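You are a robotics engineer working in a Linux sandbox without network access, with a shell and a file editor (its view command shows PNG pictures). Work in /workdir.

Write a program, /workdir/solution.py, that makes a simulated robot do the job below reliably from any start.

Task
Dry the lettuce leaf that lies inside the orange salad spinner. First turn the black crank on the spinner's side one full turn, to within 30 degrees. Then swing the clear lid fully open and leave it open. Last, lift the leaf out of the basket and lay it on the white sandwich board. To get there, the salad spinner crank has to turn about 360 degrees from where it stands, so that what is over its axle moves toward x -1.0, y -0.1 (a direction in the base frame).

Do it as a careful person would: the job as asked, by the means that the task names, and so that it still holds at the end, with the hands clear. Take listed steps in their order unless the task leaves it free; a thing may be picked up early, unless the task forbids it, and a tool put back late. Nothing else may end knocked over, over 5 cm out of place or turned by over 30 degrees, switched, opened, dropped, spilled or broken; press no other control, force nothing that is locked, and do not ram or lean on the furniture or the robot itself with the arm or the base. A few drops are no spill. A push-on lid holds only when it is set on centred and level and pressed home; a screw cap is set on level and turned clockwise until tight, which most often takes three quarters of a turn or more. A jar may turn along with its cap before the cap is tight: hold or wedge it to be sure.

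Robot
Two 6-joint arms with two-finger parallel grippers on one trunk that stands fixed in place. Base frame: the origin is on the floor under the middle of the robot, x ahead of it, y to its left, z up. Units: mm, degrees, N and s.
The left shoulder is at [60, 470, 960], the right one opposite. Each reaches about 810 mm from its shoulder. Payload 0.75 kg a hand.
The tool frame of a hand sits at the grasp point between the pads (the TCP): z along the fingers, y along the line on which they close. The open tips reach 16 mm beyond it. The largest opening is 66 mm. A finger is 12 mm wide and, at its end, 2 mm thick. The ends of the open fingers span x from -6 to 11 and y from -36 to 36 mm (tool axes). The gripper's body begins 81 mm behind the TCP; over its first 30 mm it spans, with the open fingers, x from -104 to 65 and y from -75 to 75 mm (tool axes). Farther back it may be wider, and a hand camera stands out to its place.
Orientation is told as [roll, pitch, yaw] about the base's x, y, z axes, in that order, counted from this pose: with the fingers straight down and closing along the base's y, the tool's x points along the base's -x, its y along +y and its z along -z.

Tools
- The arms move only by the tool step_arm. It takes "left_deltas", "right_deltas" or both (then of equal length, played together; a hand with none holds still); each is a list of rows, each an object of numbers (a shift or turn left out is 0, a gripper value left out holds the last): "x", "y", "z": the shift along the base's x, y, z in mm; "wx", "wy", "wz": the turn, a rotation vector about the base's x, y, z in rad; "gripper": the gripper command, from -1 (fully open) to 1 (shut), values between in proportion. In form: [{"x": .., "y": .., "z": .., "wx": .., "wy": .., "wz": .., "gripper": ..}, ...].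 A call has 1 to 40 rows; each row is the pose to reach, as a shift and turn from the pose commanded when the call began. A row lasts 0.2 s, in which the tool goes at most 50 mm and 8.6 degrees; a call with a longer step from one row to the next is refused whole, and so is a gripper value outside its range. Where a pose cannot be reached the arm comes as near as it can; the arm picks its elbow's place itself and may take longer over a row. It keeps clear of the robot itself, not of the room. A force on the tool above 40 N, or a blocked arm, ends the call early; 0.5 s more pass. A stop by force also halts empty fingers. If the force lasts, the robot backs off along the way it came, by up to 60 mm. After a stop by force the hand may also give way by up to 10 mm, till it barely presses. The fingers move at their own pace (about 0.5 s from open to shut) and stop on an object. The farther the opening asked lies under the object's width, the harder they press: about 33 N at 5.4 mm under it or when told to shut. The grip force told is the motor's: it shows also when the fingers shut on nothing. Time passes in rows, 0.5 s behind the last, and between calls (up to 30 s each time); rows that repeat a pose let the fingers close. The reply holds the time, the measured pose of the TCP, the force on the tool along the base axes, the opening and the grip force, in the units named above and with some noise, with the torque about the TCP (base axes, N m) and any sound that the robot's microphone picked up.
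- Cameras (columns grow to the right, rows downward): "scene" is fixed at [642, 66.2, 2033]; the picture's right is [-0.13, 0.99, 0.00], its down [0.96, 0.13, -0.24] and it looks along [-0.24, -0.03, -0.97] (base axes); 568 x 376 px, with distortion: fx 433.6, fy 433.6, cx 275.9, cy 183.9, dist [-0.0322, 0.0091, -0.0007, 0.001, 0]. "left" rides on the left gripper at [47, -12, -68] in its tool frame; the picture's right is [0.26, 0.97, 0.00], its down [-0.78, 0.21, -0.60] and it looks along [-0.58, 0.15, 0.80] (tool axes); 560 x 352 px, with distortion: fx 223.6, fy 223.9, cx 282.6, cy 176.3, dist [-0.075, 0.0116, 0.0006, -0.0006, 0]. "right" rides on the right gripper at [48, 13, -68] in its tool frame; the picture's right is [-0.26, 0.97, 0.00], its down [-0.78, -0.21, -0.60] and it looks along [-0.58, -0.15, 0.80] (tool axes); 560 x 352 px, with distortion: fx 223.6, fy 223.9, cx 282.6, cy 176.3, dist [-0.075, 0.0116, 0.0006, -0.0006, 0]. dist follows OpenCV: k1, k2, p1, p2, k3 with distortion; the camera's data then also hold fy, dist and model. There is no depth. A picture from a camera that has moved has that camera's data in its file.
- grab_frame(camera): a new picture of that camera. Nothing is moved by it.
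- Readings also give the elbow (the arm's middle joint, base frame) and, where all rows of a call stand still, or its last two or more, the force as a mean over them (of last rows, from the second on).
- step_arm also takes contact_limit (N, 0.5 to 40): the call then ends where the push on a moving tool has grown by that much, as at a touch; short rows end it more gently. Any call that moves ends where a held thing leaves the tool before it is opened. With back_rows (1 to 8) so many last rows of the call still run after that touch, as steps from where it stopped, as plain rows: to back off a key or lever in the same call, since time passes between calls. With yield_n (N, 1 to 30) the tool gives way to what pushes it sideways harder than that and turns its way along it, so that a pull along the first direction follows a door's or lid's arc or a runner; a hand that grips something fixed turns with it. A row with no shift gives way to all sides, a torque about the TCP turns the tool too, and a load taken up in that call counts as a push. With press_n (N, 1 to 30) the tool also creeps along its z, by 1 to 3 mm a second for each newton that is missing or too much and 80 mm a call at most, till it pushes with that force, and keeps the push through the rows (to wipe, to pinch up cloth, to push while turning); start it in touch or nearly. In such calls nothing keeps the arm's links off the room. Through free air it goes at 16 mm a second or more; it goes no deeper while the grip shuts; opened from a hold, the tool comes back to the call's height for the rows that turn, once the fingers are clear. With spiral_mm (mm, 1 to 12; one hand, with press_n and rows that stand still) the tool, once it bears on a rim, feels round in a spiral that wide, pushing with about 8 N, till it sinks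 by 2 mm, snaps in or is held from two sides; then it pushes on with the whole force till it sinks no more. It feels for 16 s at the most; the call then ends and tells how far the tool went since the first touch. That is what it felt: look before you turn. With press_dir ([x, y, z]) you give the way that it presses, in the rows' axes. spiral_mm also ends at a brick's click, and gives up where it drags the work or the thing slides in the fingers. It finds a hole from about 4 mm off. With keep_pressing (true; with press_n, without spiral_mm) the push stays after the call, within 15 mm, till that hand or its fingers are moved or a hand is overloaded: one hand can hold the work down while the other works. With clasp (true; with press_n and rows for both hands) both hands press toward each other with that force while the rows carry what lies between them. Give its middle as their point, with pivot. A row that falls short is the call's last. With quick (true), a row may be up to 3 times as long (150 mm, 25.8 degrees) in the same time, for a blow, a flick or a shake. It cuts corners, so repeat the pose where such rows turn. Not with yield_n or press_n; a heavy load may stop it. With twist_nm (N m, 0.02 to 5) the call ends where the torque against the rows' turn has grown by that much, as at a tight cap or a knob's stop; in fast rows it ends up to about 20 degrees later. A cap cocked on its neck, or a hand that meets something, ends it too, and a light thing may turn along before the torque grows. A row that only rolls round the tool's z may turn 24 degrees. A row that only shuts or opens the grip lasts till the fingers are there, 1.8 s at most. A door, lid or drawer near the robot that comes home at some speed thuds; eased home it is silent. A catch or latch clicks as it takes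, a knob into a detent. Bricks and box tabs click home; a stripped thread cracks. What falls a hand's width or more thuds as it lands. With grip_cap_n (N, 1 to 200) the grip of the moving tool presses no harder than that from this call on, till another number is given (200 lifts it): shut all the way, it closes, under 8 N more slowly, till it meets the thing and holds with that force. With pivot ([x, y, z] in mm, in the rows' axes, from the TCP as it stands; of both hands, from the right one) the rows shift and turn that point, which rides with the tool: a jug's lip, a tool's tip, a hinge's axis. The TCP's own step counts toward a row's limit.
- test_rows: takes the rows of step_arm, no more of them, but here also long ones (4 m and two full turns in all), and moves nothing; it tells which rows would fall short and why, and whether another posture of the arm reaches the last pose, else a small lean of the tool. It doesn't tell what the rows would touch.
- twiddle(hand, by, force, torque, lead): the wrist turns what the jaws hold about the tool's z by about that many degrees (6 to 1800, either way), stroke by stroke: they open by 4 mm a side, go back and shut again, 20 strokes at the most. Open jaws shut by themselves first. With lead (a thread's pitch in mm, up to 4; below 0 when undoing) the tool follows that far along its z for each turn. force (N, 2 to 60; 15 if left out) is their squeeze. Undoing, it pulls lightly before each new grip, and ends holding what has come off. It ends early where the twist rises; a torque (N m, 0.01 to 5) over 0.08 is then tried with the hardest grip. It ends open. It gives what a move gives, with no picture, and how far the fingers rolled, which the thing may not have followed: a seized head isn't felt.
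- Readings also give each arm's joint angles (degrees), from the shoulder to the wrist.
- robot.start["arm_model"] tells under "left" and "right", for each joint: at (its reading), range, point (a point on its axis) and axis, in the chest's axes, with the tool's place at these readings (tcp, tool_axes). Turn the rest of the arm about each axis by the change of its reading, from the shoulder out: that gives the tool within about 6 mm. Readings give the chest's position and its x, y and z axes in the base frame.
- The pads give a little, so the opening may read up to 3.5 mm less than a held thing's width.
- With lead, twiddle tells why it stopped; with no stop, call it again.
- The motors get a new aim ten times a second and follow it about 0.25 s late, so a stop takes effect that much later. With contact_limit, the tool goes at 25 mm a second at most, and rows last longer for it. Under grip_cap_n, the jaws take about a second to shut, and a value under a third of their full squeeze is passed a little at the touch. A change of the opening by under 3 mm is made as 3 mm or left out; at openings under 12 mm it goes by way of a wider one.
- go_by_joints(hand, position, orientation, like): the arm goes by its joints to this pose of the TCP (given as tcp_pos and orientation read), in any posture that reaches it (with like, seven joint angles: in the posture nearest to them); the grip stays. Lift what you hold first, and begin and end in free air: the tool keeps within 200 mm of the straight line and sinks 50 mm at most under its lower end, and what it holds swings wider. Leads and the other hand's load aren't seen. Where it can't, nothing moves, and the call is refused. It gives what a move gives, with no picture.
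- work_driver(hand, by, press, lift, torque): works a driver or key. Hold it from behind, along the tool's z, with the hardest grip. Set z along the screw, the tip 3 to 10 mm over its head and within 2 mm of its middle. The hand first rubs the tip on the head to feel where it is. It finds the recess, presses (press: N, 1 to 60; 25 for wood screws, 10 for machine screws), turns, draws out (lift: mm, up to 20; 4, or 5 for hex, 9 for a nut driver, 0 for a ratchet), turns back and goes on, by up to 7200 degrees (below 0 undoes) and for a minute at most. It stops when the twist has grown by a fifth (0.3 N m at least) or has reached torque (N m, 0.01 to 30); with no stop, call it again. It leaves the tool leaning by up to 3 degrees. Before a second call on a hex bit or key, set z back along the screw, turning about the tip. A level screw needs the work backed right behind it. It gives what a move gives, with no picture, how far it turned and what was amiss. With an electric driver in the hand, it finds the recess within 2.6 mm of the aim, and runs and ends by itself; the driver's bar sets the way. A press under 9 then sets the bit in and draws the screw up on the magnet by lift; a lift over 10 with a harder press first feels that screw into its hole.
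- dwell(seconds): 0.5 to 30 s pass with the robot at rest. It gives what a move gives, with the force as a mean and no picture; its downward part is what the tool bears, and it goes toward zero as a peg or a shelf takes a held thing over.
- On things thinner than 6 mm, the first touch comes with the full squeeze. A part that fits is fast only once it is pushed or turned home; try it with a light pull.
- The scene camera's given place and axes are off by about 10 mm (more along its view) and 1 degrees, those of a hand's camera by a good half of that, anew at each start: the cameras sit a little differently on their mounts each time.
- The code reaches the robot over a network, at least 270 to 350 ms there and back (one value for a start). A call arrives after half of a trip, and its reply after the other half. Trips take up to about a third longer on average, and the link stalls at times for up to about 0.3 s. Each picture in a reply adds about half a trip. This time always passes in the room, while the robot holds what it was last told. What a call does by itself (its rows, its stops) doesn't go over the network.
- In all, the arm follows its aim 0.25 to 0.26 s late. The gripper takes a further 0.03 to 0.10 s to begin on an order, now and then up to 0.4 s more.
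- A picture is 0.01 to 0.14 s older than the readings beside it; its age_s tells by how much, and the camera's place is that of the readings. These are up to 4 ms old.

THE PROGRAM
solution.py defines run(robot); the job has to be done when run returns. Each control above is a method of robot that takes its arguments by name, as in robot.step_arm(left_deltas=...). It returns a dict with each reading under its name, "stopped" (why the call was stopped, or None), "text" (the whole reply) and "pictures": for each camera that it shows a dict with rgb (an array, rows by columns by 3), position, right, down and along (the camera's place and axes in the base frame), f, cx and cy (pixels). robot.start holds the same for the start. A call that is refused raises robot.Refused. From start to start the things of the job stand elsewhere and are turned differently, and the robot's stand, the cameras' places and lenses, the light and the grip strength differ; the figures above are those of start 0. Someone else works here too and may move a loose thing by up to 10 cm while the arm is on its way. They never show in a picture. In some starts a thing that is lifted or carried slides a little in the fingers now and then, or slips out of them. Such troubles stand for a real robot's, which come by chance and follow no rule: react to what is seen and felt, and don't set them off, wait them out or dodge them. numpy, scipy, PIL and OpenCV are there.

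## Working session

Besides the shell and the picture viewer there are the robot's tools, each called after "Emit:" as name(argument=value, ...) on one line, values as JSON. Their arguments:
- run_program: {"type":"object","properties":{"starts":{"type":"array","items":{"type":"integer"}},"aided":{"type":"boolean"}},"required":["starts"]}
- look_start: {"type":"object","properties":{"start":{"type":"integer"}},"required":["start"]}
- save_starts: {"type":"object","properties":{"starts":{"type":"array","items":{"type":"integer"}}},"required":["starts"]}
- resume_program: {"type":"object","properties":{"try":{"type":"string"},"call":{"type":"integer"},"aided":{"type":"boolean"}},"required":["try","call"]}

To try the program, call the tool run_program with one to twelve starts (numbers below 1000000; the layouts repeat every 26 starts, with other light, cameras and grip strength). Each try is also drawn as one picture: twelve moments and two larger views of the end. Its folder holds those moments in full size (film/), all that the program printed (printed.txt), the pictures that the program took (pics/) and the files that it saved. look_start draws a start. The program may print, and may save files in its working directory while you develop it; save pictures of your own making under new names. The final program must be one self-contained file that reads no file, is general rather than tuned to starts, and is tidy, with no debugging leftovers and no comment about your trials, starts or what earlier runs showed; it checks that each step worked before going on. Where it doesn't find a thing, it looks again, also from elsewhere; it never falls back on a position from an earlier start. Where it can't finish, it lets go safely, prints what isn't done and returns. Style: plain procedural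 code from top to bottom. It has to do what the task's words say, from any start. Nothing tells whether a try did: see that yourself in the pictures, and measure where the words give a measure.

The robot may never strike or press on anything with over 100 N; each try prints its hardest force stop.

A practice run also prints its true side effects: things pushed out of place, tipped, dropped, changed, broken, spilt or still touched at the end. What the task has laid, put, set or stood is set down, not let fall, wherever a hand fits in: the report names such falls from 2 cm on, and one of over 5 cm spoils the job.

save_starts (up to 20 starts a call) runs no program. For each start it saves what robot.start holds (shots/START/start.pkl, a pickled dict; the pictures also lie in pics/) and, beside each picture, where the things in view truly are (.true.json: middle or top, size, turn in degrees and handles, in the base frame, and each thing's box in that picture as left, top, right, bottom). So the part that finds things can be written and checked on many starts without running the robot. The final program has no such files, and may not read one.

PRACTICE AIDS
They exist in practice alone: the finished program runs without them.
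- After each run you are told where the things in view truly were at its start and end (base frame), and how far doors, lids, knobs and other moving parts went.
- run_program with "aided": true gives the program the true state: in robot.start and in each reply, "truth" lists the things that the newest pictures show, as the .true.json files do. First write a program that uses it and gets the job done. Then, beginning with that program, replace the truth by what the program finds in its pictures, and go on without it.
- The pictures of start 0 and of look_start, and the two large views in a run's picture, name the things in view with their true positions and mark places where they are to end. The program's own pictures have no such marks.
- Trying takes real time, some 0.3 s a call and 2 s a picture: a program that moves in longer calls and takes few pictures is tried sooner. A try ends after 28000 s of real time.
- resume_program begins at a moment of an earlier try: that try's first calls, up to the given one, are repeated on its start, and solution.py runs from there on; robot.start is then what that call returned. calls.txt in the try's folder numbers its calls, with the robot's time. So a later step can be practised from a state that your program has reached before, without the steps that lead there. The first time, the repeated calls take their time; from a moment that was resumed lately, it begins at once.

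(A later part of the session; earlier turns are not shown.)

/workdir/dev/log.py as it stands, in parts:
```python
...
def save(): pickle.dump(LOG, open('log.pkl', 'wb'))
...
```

Emit:
run_program(starts=[1237,20238,303239,4240,55241,606242,7243,88244,909245,10246,111247,512248], aided=false)

```text
start 1237: the program ran to its end; ended at 244 s after 110 calls; force stops 0; side effects: none; picture: runs/045_start1237/film.png
truly, at the start (base frame, mm): salad spinner crank middle [487.0, 23.0, 932.0], turned to -0.0 degrees (shut 0.0, open 360.0); salad spinner lid middle [485.0, 232.0, 924.0], turned to -0.0 degrees (shut 0.0, open 100.0); lettuce leaf middle [488.0, 177.0, 774.0], turned 0.0 degrees; board top [467.0, -93.0, 755.0], turned 0.0 degrees; tomato middle [329.0, 443.0, 769.0], turned 0.0 degrees
truly, at the end (base frame, mm): salad spinner crank middle [488.0, 22.0, 932.0], turned to 357.4 degrees (shut 0.0, open 360.0); salad spinner lid middle [671.0, 229.0, 1089.0], turned to 99.2 degrees (shut 0.0, open 100.0); lettuce leaf middle [407.0, -75.0, 762.0], turned 35.0 degrees; board top [467.0, -93.0, 755.0], turned 0.0 degrees; tomato middle [329.0, 443.0, 769.0], turned 0.0 degrees
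truly, parts that move: salad spinner crank turns from 0 (shut) to 360 (open) degrees: -0 at the start, -0 to 357.6 on the way, 357.4 at the end; salad spinner lid turns from 0 (shut) to 100 (open) degrees: -0 at the start, -0 to 99.2 on the way, 99.2 at the end; salad spinner basket turns from 0 (shut) to 360 (open) degrees: -0 at the start, -0.1 to 1788.1 on the way, 1787.1 at the end
Done.

start 20238: the program ran to its end; ended at 228 s after 97 calls; force stops 0; side effects: none; picture: runs/045_start20238/film.png
truly, at the start (base frame, mm): salad spinner crank middle [473.0, -354.0, 941.0], turned to -0.0 degrees (shut 0.0, open 360.0); salad spinner lid middle [473.0, -145.0, 933.0], turned to -0.0 degrees (shut 0.0, open 100.0); lettuce leaf middle [475.0, -200.0, 783.0], turned -1.0 degrees; board top [451.0, -470.0, 764.0], turned -1.0 degrees; sandwich board middle [451.0, -470.0, 759.0], turned -1.0 degrees
truly, at the end (base frame, mm): salad spinner crank middle [473.0, -354.0, 941.0], turned to 359.8 degrees (shut 0.0, open 360.0); salad spinner lid middle [660.0, -148.0, 1097.0], turned to 99.7 degrees (shut 0.0, open 100.0); lettuce leaf middle [413.0, -486.0, 771.0], turned 1.0 degrees; board top [451.0, -470.0, 764.0], turned -1.0 degrees; sandwich board middle [451.0, -470.0, 759.0], turned -1.0 degrees
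truly, parts that move: salad spinner crank turns from 0 (shut) to 360 (open) degrees: -0 at the start, -0 to 359.9 on the way, 359.8 at the end; salad spinner lid turns from 0 (shut) to 100 (open) degrees: -0 at the start, -0 to 99.7 on the way, 99.7 at the end; salad spinner basket turns from 0 (shut) to 360 (open) degrees: -0 at the start, -0.1 to 1799.7 on the way, 1799.2 at the end
Done.

start 303239: the program ran to its end; ended at 243 s after 110 calls; force stops 0; side effects: none; picture: runs/045_start303239/film.png
truly, at the start (base frame, mm): salad spinner crank middle [499.0, 84.0, 935.0], turned to -0.0 degrees (shut 0.0, open 360.0); salad spinner lid middle [510.0, 292.0, 927.0], turned to -0.0 degrees (shut 0.0, open 100.0); lettuce leaf middle [510.0, 237.0, 777.0], turned -4.0 degrees; board top [483.0, -36.0, 758.0], turned -4.0 degrees; tomato middle [368.0, 512.0, 772.0], turned -4.0 degrees; salad spinner basket middle [513.0, 292.0, 803.0], turned to -0.0 degrees (shut 0.0, open 360.0)
truly, at the end (base frame, mm): salad spinner crank middle [496.0, 82.0, 935.0], turned to 358.8 degrees (shut 0.0, open 360.0); salad spinner lid middle [696.0, 275.0, 1092.0], turned to 99.3 degrees (shut 0.0, open 100.0); lettuce leaf middle [437.0, -39.0, 765.0], turned 52.0 degrees; board top [483.0, -36.0, 758.0], turned -4.0 degrees; tomato middle [368.0, 512.0, 772.0], turned -4.0 degrees; salad spinner basket middle [513.0, 290.0, 803.0], turned to 1794.2 degrees (shut 0.0, open 360.0)
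truly, parts that move: salad spinner crank turns from 0 (shut) to 360 (open) degrees: -0 at the start, -0 to 358.8 on the way, 358.8 at the end; salad spinner lid turns from 0 (shut) to 100 (open) degrees: -0 at the start, -0 to 99.3 on the way, 99.3 at the end; salad spinner basket turns from 0 (shut) to 360 (open) degrees: -0 at the start, -0 to 1794.2 on the way, 1794.2 at the end
Done.

start 4240: the program ran to its end; ended at 272 s after 122 calls; force stops 1, the hardest at 40 N; side effects: none; picture: runs/045_start4240/film.png
truly, at the start (base frame, mm): salad spinner crank middle [480.0, 91.0, 938.0], turned to -0.0 degrees (shut 0.0, open 360.0); salad spinner lid middle [487.0, 299.0, 929.0], turned to -0.0 degrees (shut 0.0, open 100.0); lettuce leaf middle [487.0, 245.0, 780.0], turned -3.0 degrees; board top [476.0, -21.0, 761.0], turned 177.0 degrees; tomato middle [340.0, 516.0, 775.0], turned -3.0 degrees; salad spinner basket middle [490.0, 299.0, 806.0], turned to -0.0 degrees (shut 0.0, open 360.0); salad spinner middle [502.0, 286.0, 844.0], turned -93.0 degrees
truly, at the end (base frame, mm): salad spinner crank middle [481.0, 90.0, 938.0], turned to 357.8 degrees (shut 0.0, open 360.0); salad spinner lid middle [674.0, 289.0, 1094.0], turned to 99.5 degrees (shut 0.0, open 100.0); lettuce leaf middle [422.0, -24.0, 768.0], turned 50.0 degrees; board top [476.0, -21.0, 761.0], turned 177.0 degrees; tomato middle [340.0, 516.0, 775.0], turned -3.0 degrees; salad spinner basket middle [490.0, 299.0, 806.0], turned to 1789.2 degrees (shut 0.0, open 360.0); salad spinner middle [502.0, 286.0, 844.0], turned -93.0 degrees
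truly, parts that move: salad spinner crank turns from 0 (shut) to 360 (open) degrees: -0 at the start, -0 to 358 on the way, 357.8 at the end; salad spinner lid turns from 0 (shut) to 100 (open) degrees: -0 at the start, -0 to 99.5 on the way, 99.5 at the end; salad spinner basket turns from 0 (shut) to 360 (open) degrees: -0 at the start, -0 to 1790.1 on the way, 1789.2 at the end
Done.

start 55241: the program ran to its end; ended at 229 s after 100 calls; force stops 0; side effects: none; picture: runs/045_start55241/film.png
truly, at the start (base frame, mm): salad spinner crank middle [437.0, -312.0, 942.0], turned to -0.0 degrees (shut 0.0, open 360.0); salad spinner lid middle [458.0, -104.0, 934.0], turned to -0.0 degrees (shut 0.0, open 100.0); lettuce leaf middle [455.0, -159.0, 784.0], turned -7.0 degrees; board top [403.0, -425.0, 765.0], turned -7.0 degrees; sandwich board middle [403.0, -425.0, 759.0], turned -7.0 degrees
truly, at the end (base frame, mm): salad spinner crank middle [436.0, -312.0, 942.0], turned to 360.0 degrees (shut 0.0, open 360.0); salad spinner lid middle [644.0, -127.0, 1098.0], turned to 99.4 degrees (shut 0.0, open 100.0); lettuce leaf middle [410.0, -429.0, 772.0], turned -125.0 degrees; board top [403.0, -425.0, 765.0], turned -7.0 degrees; sandwich board middle [403.0, -425.0, 759.0], turned -7.0 degrees
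truly, parts that move: salad spinner crank turns from 0 (shut) to 360 (open) degrees: -0 at the start, -0 to 360.1 on the way, 360 at the end; salad spinner lid turns from 0 (shut) to 100 (open) degrees: -0 at the start, -0 to 99.4 on the way, 99.4 at the end; salad spinner basket turns from 0 (shut) to 360 (open) degrees: -0 at the start, -0 to 1800.4 on the way, 1799.8 at the end
Done.

start 606242: the program ran to its end; ended at 275 s after 123 calls; force stops 0; side effects: none; picture: runs/045_start606242/film.png
truly, at the start (base frame, mm): salad spinner crank middle [491.0, -107.0, 933.0], turned to -0.0 degrees (shut 0.0, open 360.0); salad spinner lid middle [466.0, 101.0, 925.0], turned to -0.0 degrees (shut 0.0, open 100.0); lettuce leaf middle [475.0, 46.0, 775.0], turned 6.0 degrees; board top [523.0, -229.0, 756.0], turned 7.0 degrees; tomato middle [289.0, 294.0, 770.0], turned 6.0 degrees
truly, at the end (base frame, mm): salad spinner crank middle [493.0, -108.0, 933.0], turned to 358.0 degrees (shut 0.0, open 360.0); salad spinner lid middle [653.0, 119.0, 1089.0], turned to 100.0 degrees (shut 0.0, open 100.0); lettuce leaf middle [520.0, -255.0, 763.0], turned 45.0 degrees; board top [523.0, -229.0, 756.0], turned 7.0 degrees; tomato middle [289.0, 294.0, 770.0], turned 6.0 degrees
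truly, parts that move: salad spinner crank turns from 0 (shut) to 360 (open) degrees: -0 at the start, -0 to 358.1 on the way, 358 at the end; salad spinner lid turns from 0 (shut) to 100 (open) degrees: -0 at the start, -0 to 100 on the way, 100 at the end; salad spinner basket turns from 0 (shut) to 360 (open) degrees: -0 at the start, -0 to 1790.6 on the way, 1790 at the end
Done.

start 7243: the program ran to its end; ended at 251 s after 119 calls; force stops 0; side effects: none; picture: runs/045_start7243/film.png
truly, at the start (base frame, mm): salad spinner crank middle [487.0, 23.0, 936.0], turned to -0.0 degrees (shut 0.0, open 360.0); salad spinner lid middle [485.0, 232.0, 928.0], turned to -0.0 degrees (shut 0.0, open 100.0); lettuce leaf middle [488.0, 177.0, 778.0], turned 0.0 degrees; board top [467.0, -93.0, 759.0], turned 0.0 degrees; tomato middle [329.0, 443.0, 773.0], turned 0.0 degrees
truly, at the end (base frame, mm): salad spinner crank middle [487.0, 22.0, 936.0], turned to 359.8 degrees (shut 0.0, open 360.0); salad spinner lid middle [670.0, 229.0, 1093.0], turned to 98.7 degrees (shut 0.0, open 100.0); lettuce leaf middle [417.0, -92.0, 766.0], turned 41.0 degrees; board top [467.0, -93.0, 759.0], turned 0.0 degrees
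truly, parts that move: salad spinner crank turns from 0 (shut) to 360 (open) degrees: -0 at the start, -0.3 to 359.9 on the way, 359.8 at the end; salad spinner lid turns from 0 (shut) to 100 (open) degrees: -0 at the start, -0 to 98.7 on the way, 98.7 at the end; salad spinner basket turns from 0 (shut) to 360 (open) degrees: -0 at the start, -1.3 to 1799.5 on the way, 1799.1 at the end
Done.

start 88244: the program ran to its end; ended at 301 s after 136 calls; force stops 0; side effects: none; picture: runs/045_start88244/film.png
truly, at the start (base frame, mm): salad spinner crank middle [491.0, -107.0, 928.0], turned to -0.0 degrees (shut 0.0, open 360.0); salad spinner lid middle [466.0, 101.0, 920.0], turned to -0.0 degrees (shut 0.0, open 100.0); lettuce leaf middle [475.0, 46.0, 770.0], turned 6.0 degrees; board top [523.0, -229.0, 751.0], turned 7.0 degrees; tomato middle [289.0, 294.0, 765.0], turned 6.0 degrees
truly, at the end (base frame, mm): salad spinner crank middle [491.0, -107.0, 928.0], turned to 359.0 degrees (shut 0.0, open 360.0); salad spinner lid middle [653.0, 119.0, 1084.0], turned to 100.0 degrees (shut 0.0, open 100.0); lettuce leaf middle [469.0, -257.0, 758.0], turned 34.0 degrees; board top [523.0, -229.0, 751.0], turned 7.0 degrees; tomato middle [289.0, 294.0, 765.0], turned 6.0 degrees
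truly, parts that move: salad spinner crank turns from 0 (shut) to 360 (open) degrees: -0 at the start, -0 to 359.1 on the way, 359 at the end; salad spinner lid turns from 0 (shut) to 100 (open) degrees: -0 at the start, -0 to 100 on the way, 100 at the end; salad spinner basket turns from 0 (shut) to 360 (open) degrees: -0 at the start, -0 to 1795.4 on the way, 1795.1 at the end
Done.

start 909245: the program ran to its end; ended at 219 s after 94 calls; force stops 0; side effects: none; picture: runs/045_start909245/film.png
truly, at the start (base frame, mm): salad spinner crank middle [495.0, -421.0, 943.0], turned to -0.0 degrees (shut 0.0, open 360.0); salad spinner lid middle [495.0, -212.0, 935.0], turned to -0.0 degrees (shut 0.0, open 100.0); lettuce leaf middle [498.0, -267.0, 785.0], turned -1.0 degrees; board top [473.0, -537.0, 766.0], turned -1.0 degrees; sandwich board middle [473.0, -537.0, 761.0], turned -1.0 degrees
truly, at the end (base frame, mm): salad spinner crank middle [497.0, -422.0, 943.0], turned to 358.2 degrees (shut 0.0, open 360.0); salad spinner lid middle [680.0, -216.0, 1100.0], turned to 98.7 degrees (shut 0.0, open 100.0); lettuce leaf middle [452.0, -559.0, 773.0], turned 7.0 degrees; board top [473.0, -537.0, 766.0], turned -1.0 degrees; sandwich board middle [473.0, -537.0, 761.0], turned -1.0 degrees
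truly, parts that move: salad spinner crank turns from 0 (shut) to 360 (open) degrees: -0 at the start, -0 to 358.2 on the way, 358.2 at the end; salad spinner lid turns from 0 (shut) to 100 (open) degrees: -0 at the start, -0 to 98.7 on the way, 98.7 at the end; salad spinner basket turns from 0 (shut) to 360 (open) degrees: -0 at the start, -0 to 1791 on the way, 1791 at the end
Done.

start 10246: the program ran to its end; ended at 277 s after 124 calls; force stops 0; side effects: none; picture: runs/045_start10246/film.png
truly, at the start (base frame, mm): salad spinner crank middle [480.0, 91.0, 944.0], turned to -0.0 degrees (shut 0.0, open 360.0); salad spinner lid middle [487.0, 299.0, 936.0], turned to -0.0 degrees (shut 0.0, open 100.0); lettuce leaf middle [487.0, 245.0, 786.0], turned -3.0 degrees; board top [476.0, -21.0, 767.0], turned 177.0 degrees; tomato middle [340.0, 516.0, 782.0], turned -3.0 degrees; salad spinner basket middle [490.0, 299.0, 812.0], turned to -0.0 degrees (shut 0.0, open 360.0); salad spinner middle [502.0, 286.0, 850.0], turned -93.0 degrees
truly, at the end (base frame, mm): salad spinner crank middle [480.0, 90.0, 944.0], turned to 359.2 degrees (shut 0.0, open 360.0); salad spinner lid middle [673.0, 289.0, 1101.0], turned to 99.3 degrees (shut 0.0, open 100.0); lettuce leaf middle [423.0, -24.0, 774.0], turned 50.0 degrees; board top [476.0, -21.0, 767.0], turned 177.0 degrees; tomato middle [340.0, 516.0, 782.0], turned -3.0 degrees; salad spinner basket middle [490.0, 299.0, 812.0], turned to 1796.1 degrees (shut 0.0, open 360.0); salad spinner middle [502.0, 286.0, 850.0], turned -93.0 degrees
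truly, parts that move: salad spinner crank turns from 0 (shut) to 360 (open) degrees: -0 at the start, -0 to 359.4 on the way, 359.2 at the end; salad spinner lid turns from 0 (shut) to 100 (open) degrees: -0 at the start, -0 to 99.3 on the way, 99.3 at the end; salad spinner basket turns from 0 (shut) to 360 (open) degrees: -0 at the start, -0.1 to 1796.9 on the way, 1796.1 at the end
Done.

start 111247: the program ran to its end; ended at 311 s after 145 calls; force stops 0; side effects: none; picture: runs/045_start111247/film.png
truly, at the start (base frame, mm): salad spinner crank middle [490.0, -27.0, 940.0], turned to -0.0 degrees (shut 0.0, open 360.0); salad spinner lid middle [464.0, 180.0, 932.0], turned to -0.0 degrees (shut 0.0, open 100.0); lettuce leaf middle [473.0, 126.0, 782.0], turned 6.0 degrees; board top [482.0, -145.0, 763.0], turned 6.0 degrees; tomato middle [285.0, 372.0, 777.0], turned 6.0 degrees
truly, at the end (base frame, mm): salad spinner crank middle [489.0, -27.0, 940.0], turned to 359.8 degrees (shut 0.0, open 360.0); salad spinner lid middle [650.0, 199.0, 1097.0], turned to 99.4 degrees (shut 0.0, open 100.0); lettuce leaf middle [450.0, -175.0, 770.0], turned 23.0 degrees; board top [482.0, -145.0, 763.0], turned 6.0 degrees; tomato middle [285.0, 372.0, 777.0], turned 6.0 degrees
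truly, parts that move: salad spinner crank turns from 0 (shut) to 360 (open) degrees: -0 at the start, -0.5 to 359.8 on the way, 359.8 at the end; salad spinner lid turns from 0 (shut) to 100 (open) degrees: -0 at the start, -0 to 99.4 on the way, 99.4 at the end; salad spinner basket turns from 0 (shut) to 360 (open) degrees: -0 at the start, -2.5 to 1799.1 on the way, 1799 at the end
Done.

start 512248: the program ran to its end; ended at 267 s after 136 calls; force stops 0; side effects: none; picture: runs/045_start512248/film.png
truly, at the start (base frame, mm): salad spinner crank middle [541.0, -801.0, 947.0], turned to -0.0 degrees (shut 0.0, open 360.0); salad spinner lid middle [519.0, -594.0, 939.0], turned to -0.0 degrees (shut 0.0, open 100.0); lettuce leaf middle [527.0, -648.0, 789.0], turned 5.0 degrees; board top [532.0, -919.0, 770.0], turned 5.0 degrees
truly, at the end (base frame, mm): salad spinner crank middle [537.0, -802.0, 947.0], turned to 356.3 degrees (shut 0.0, open 360.0); salad spinner lid middle [700.0, -581.0, 1104.0], turned to 98.6 degrees (shut 0.0, open 100.0); lettuce leaf middle [522.0, -927.0, 777.0], turned 75.0 degrees; board top [532.0, -919.0, 770.0], turned 5.0 degrees
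truly, parts that move: salad spinner crank turns from 0 (shut) to 360 (open) degrees: -0 at the start, -0 to 356.4 on the way, 356.3 at the end; salad spinner lid turns from 0 (shut) to 100 (open) degrees: -0 at the start, -0 to 98.6 on the way, 98.6 at the end; salad spinner basket turns from 0 (shut) to 360 (open) degrees: -0 at the start, -0 to 1781.9 on the way, 1781.7 at the end
Done.
```

View /workdir/runs/045_start4240/film.png

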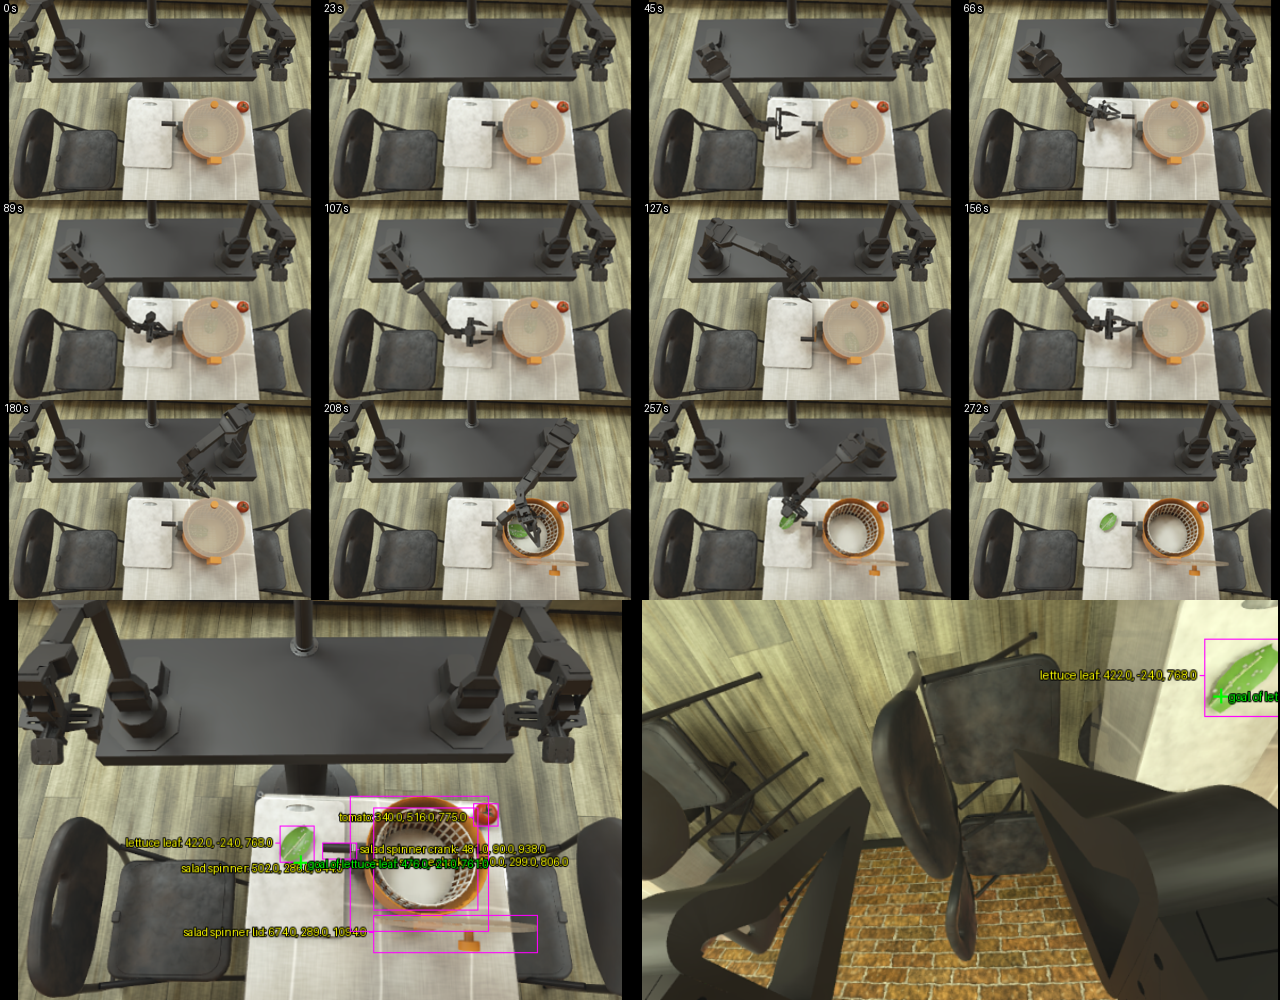

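```bash
cd /workdir && python3 - <<'E'
import glob
from PIL import Image, ImageDraw
ds=sorted(glob.glob('runs/045_start*'))
for d in ds:
    L=[l.split() for l in open(d+'/calls.txt') if l[0].isdigit()]
    print(d[14:].rjust(6), ''.join('.' if l[3]=='grab_frame' else 'S' for l in L))
L=[l.split() for l in open('runs/045_start4240/calls.txt') if l[0].isdigit()]
print(' '.join(f"{l[0]}:{l[1]}{'' if l[3]=='step_arm' else 'g'}" for l in L))
ds=sorted(glob.glob('runs/04[235]_start*'))
W,H=300,199
im=Image.new('RGB',(W*6,H*6))
for i,d in enumerate(ds):
    p=Image.open(sorted(glob.glob(d+'/film/*.png'))[-1]).convert('RGB').resize((W,H)); ImageDraw.Draw(p).text((40,4),d[14:],fill=(255,255,0))
    im.paste(p,((i%6)*W,(i//6)*H))
im.save('ends.png')
E
cmp solution.py runs/045_start4240/solution.py && echo same
```

```text
 10246 .S.S.SS.S.S.S.SS..S..S.SSSSS..S..S.SSSSS..S..S.SSSSS..S..S.SSSSS..SS..S..S..S..SS.S.SS.SSSS.SS..SS.S.SS.SS.SS.SSSSSS.SSSSS..
111247 .S.S.SS.S.SS..S..S.SSSSS..SS..S.SSSSS..SS..S.SSSSS..S..S.SSSSS..SSS..SS..S..S..SS.S.SS.S.SS.S..SS.S.SS.SSSSSS.SSSSS.S..SS.SS..SS.S.SSSSSS.SSSSS..
  1237 .S.S.SS.S.SS..S..S.SSSSS..S..S.SSSSS..S..S.SSSSS..S..S.SSSSS..SS..S..S..S..SS.S.SS.SSSS.S..SS.S.SSSSSS.SSSSS..
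 20238 .S.S.SS.S.SS..S..S.SSSSS..S..S.SSSSS..S..S.SSSSS..S..SS..S..S..SS.S.SS.SS.SS..SS.S.SSSSSS.SSSSS..
303239 .S.S.SS.S.SS..S..S.SSSSS..S..S.SSSSS..S..S.SSSSS..S..S.SSSSS..SS..S..S..S..SS.S.SS.S.S..SS.S.SS.SSSSSS.SSSSS..
  4240 .S.S.SS.S.S.SS..S..S.SSSSS..S..S.SSSSS..SSS..S.SSSSS..SSS..SS..S.SSSSS..SS..SS..S..S..SS.S.SS.SSSS.S..SS.S.SSSSSSS.SSSSS..
512248 .S.S.SSS.S.SSSS..SS..S.SSSSS..SS..S.SSSSS..SSS..S.SSSSS..SS..S.SSSSS..S..S.SSSSS..SS..SS..S..S..SS.S.SS.SS.SS..SS.S.SS.SS.SSSSSS.SSSSS..
 55241 .S.S.SS.S.SS..S..S.SSSSS..S..S.SSSSS..S..S.SSSSS..S..SS..S..S..SS.S.SS.SSS.S..SS.S.SS.SSSSSS.SSSSS..
606242 .S.S.SS.S.SS..S..S.SSSSS..S..S.SSSSS..S..S.SSSSS..SS..S..S..S..SS.S.SS.SSS.S..SS.S.SSSSSS.SSSSS.S..S.S..SS.S.SSSSSS.SSSSS..
  7243 .S.S.SS.S.SSSS..SS..S.SSSSS..S..S.SSSSS..S..S.SSSSS..SSS..S.SSSSS..SSS..SS..S..S..SS.S.SS.S.SS..SS.S.SS.SSSSSS.SSSSSS..
 88244 .S.S.SS.S.SS..S..S.SSSSS..S..S.SSSSS..S..S.SSSSS..SS..S..S..S..SS.S.SS.SSS.S..SS.S.SS.SS.SSSSSSS.SSSSS.S..S.S..SS.S.SS.SS.SSSSSS.SSSSS..
909245 .S.S.SS.S.SS..S..S.SSSSS..S..S.SSSSS..S..S.SSSSS..S..S..S..S..SS.S.SS.S.S..SS.S.SSSSSS.SSSSS..
1:0.2g 2:7.0 3:7.4g 4:11.3 5:11.7g 6:15.1 7:19.4 8:19.7g 9:23.4 10:23.8g 11:27.9 12:28.3g 13:31.6 14:37.5 15:37.9g 16:38.6g 17:44.9 18:45.2g 19:45.9g 20:48.7 21:49.0g 22:50.5 23:54.4 24:61.9 25:63.6 26:65.5 27:65.9g 28:66.5g 29:73.5 30:73.8g 31:74.5g 32:77.2 33:77.6g 34:79.0 35:83.1 36:89.0 37:90.3 38:92.2 39:92.5g 40:93.2g 41:98.8 42:99.8 43:101.1 44:101.4g 45:102.1g 46:105.2 47:105.5g 48:107.0 49:110.9 50:115.4 51:117.0 52:118.9 53:119.3g 54:119.9g 55:124.9 56:126.0 57:127.1 58:127.5g 59:128.2g 60:138.1 61:139.1 62:139.5g 63:140.2g 64:142.7 65:143.0g 66:144.5 67:148.4 68:156.5 69:158.2 70:159.9 71:160.3g 72:161.0g 73:169.7 74:171.8 75:172.2g 76:172.9g 77:178.3 78:179.3 79:179.7g 80:180.4g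 81:182.5 82:182.9g 83:183.6g 84:185.6 85:186.0g 86:186.7g 87:188.9 88:191.5 89:191.8g 90:199.7 91:200.1g 92:206.0 93:207.9 94:208.2g 95:210.0 96:211.3 97:217.3 98:218.4 99:218.8g 100:225.5 101:225.8g 102:226.6g 103:228.0 104:231.8 105:232.1g 106:234.3 107:234.7g 108:237.2 109:238.8 110:240.1 111:241.6 112:243.7 113:248.4 114:256.6 115:256.9g 116:259.6 117:261.0 118:262.6 119:264.6 120:270.2 121:270.6g 122:271.8g
same
```

View /workdir/ends.png

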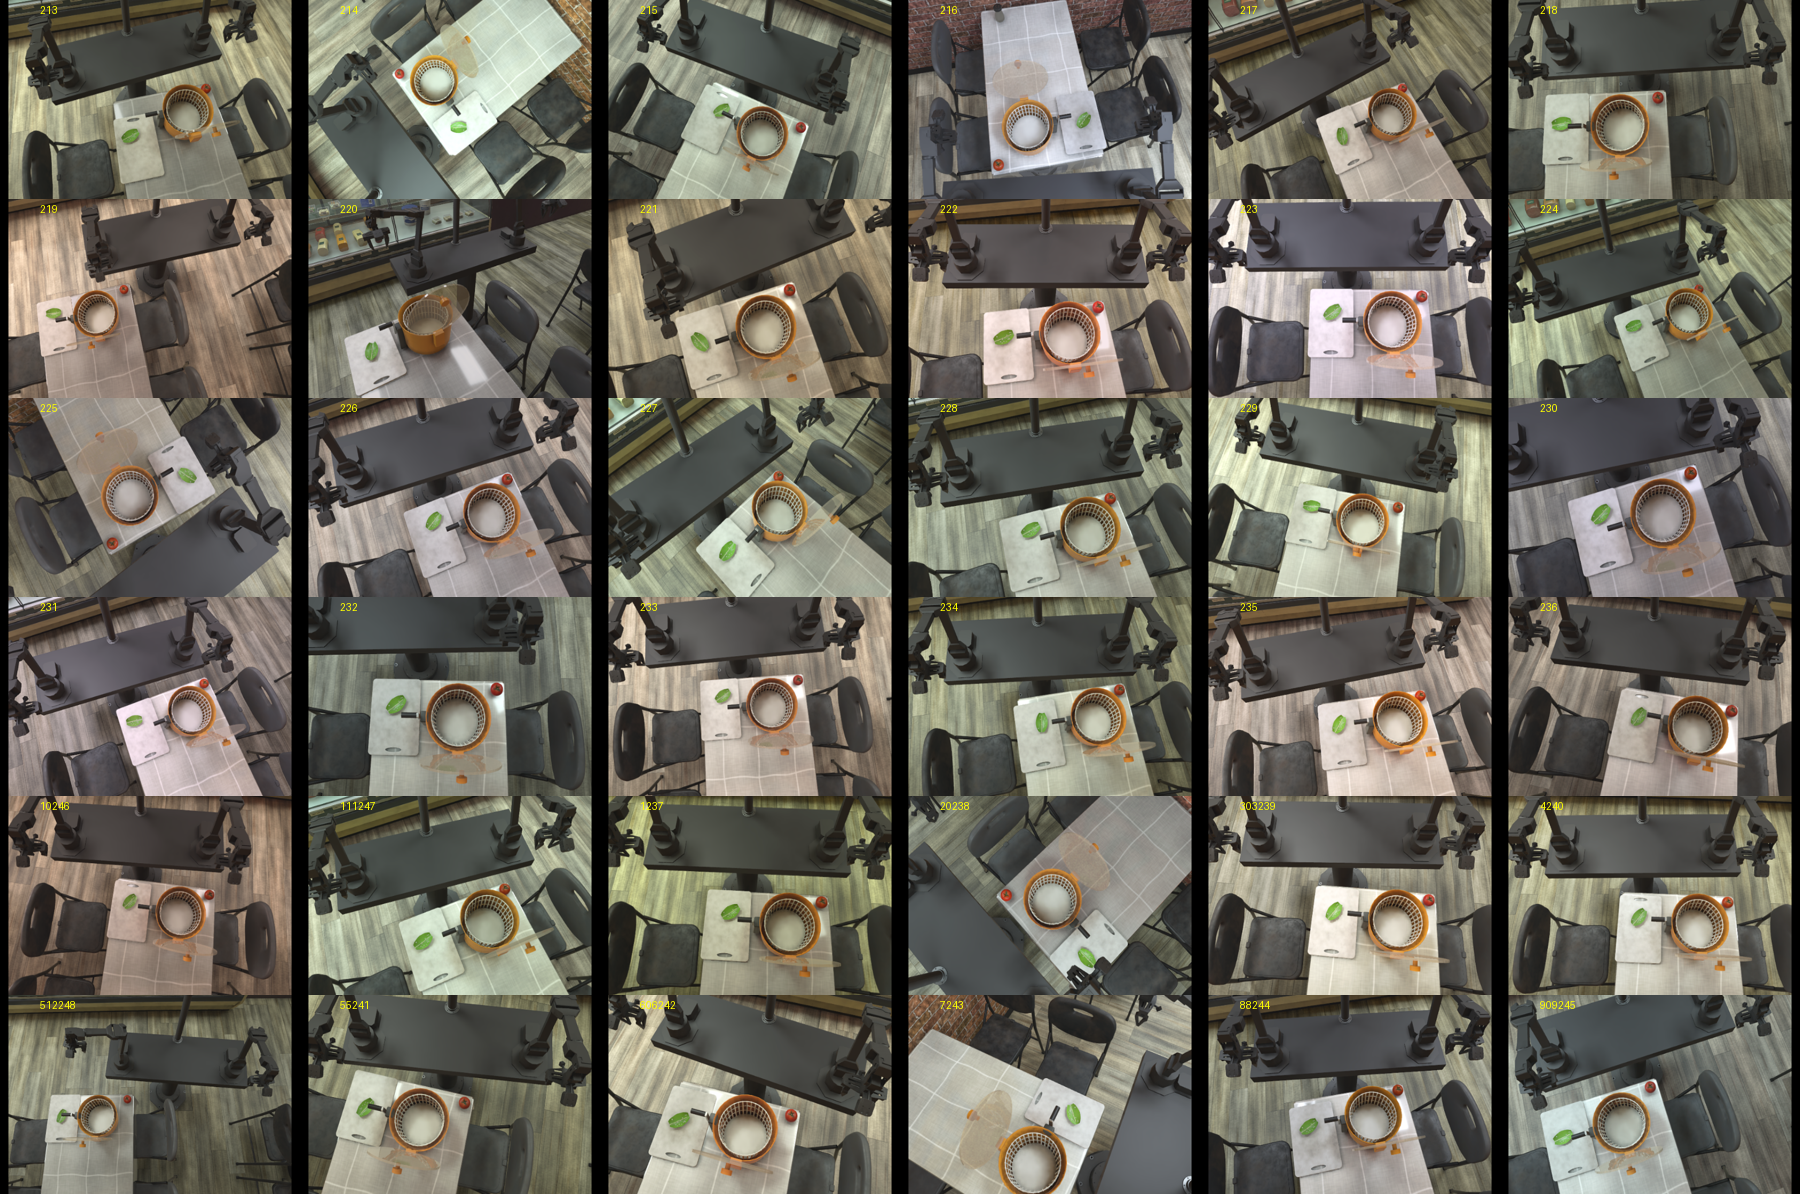

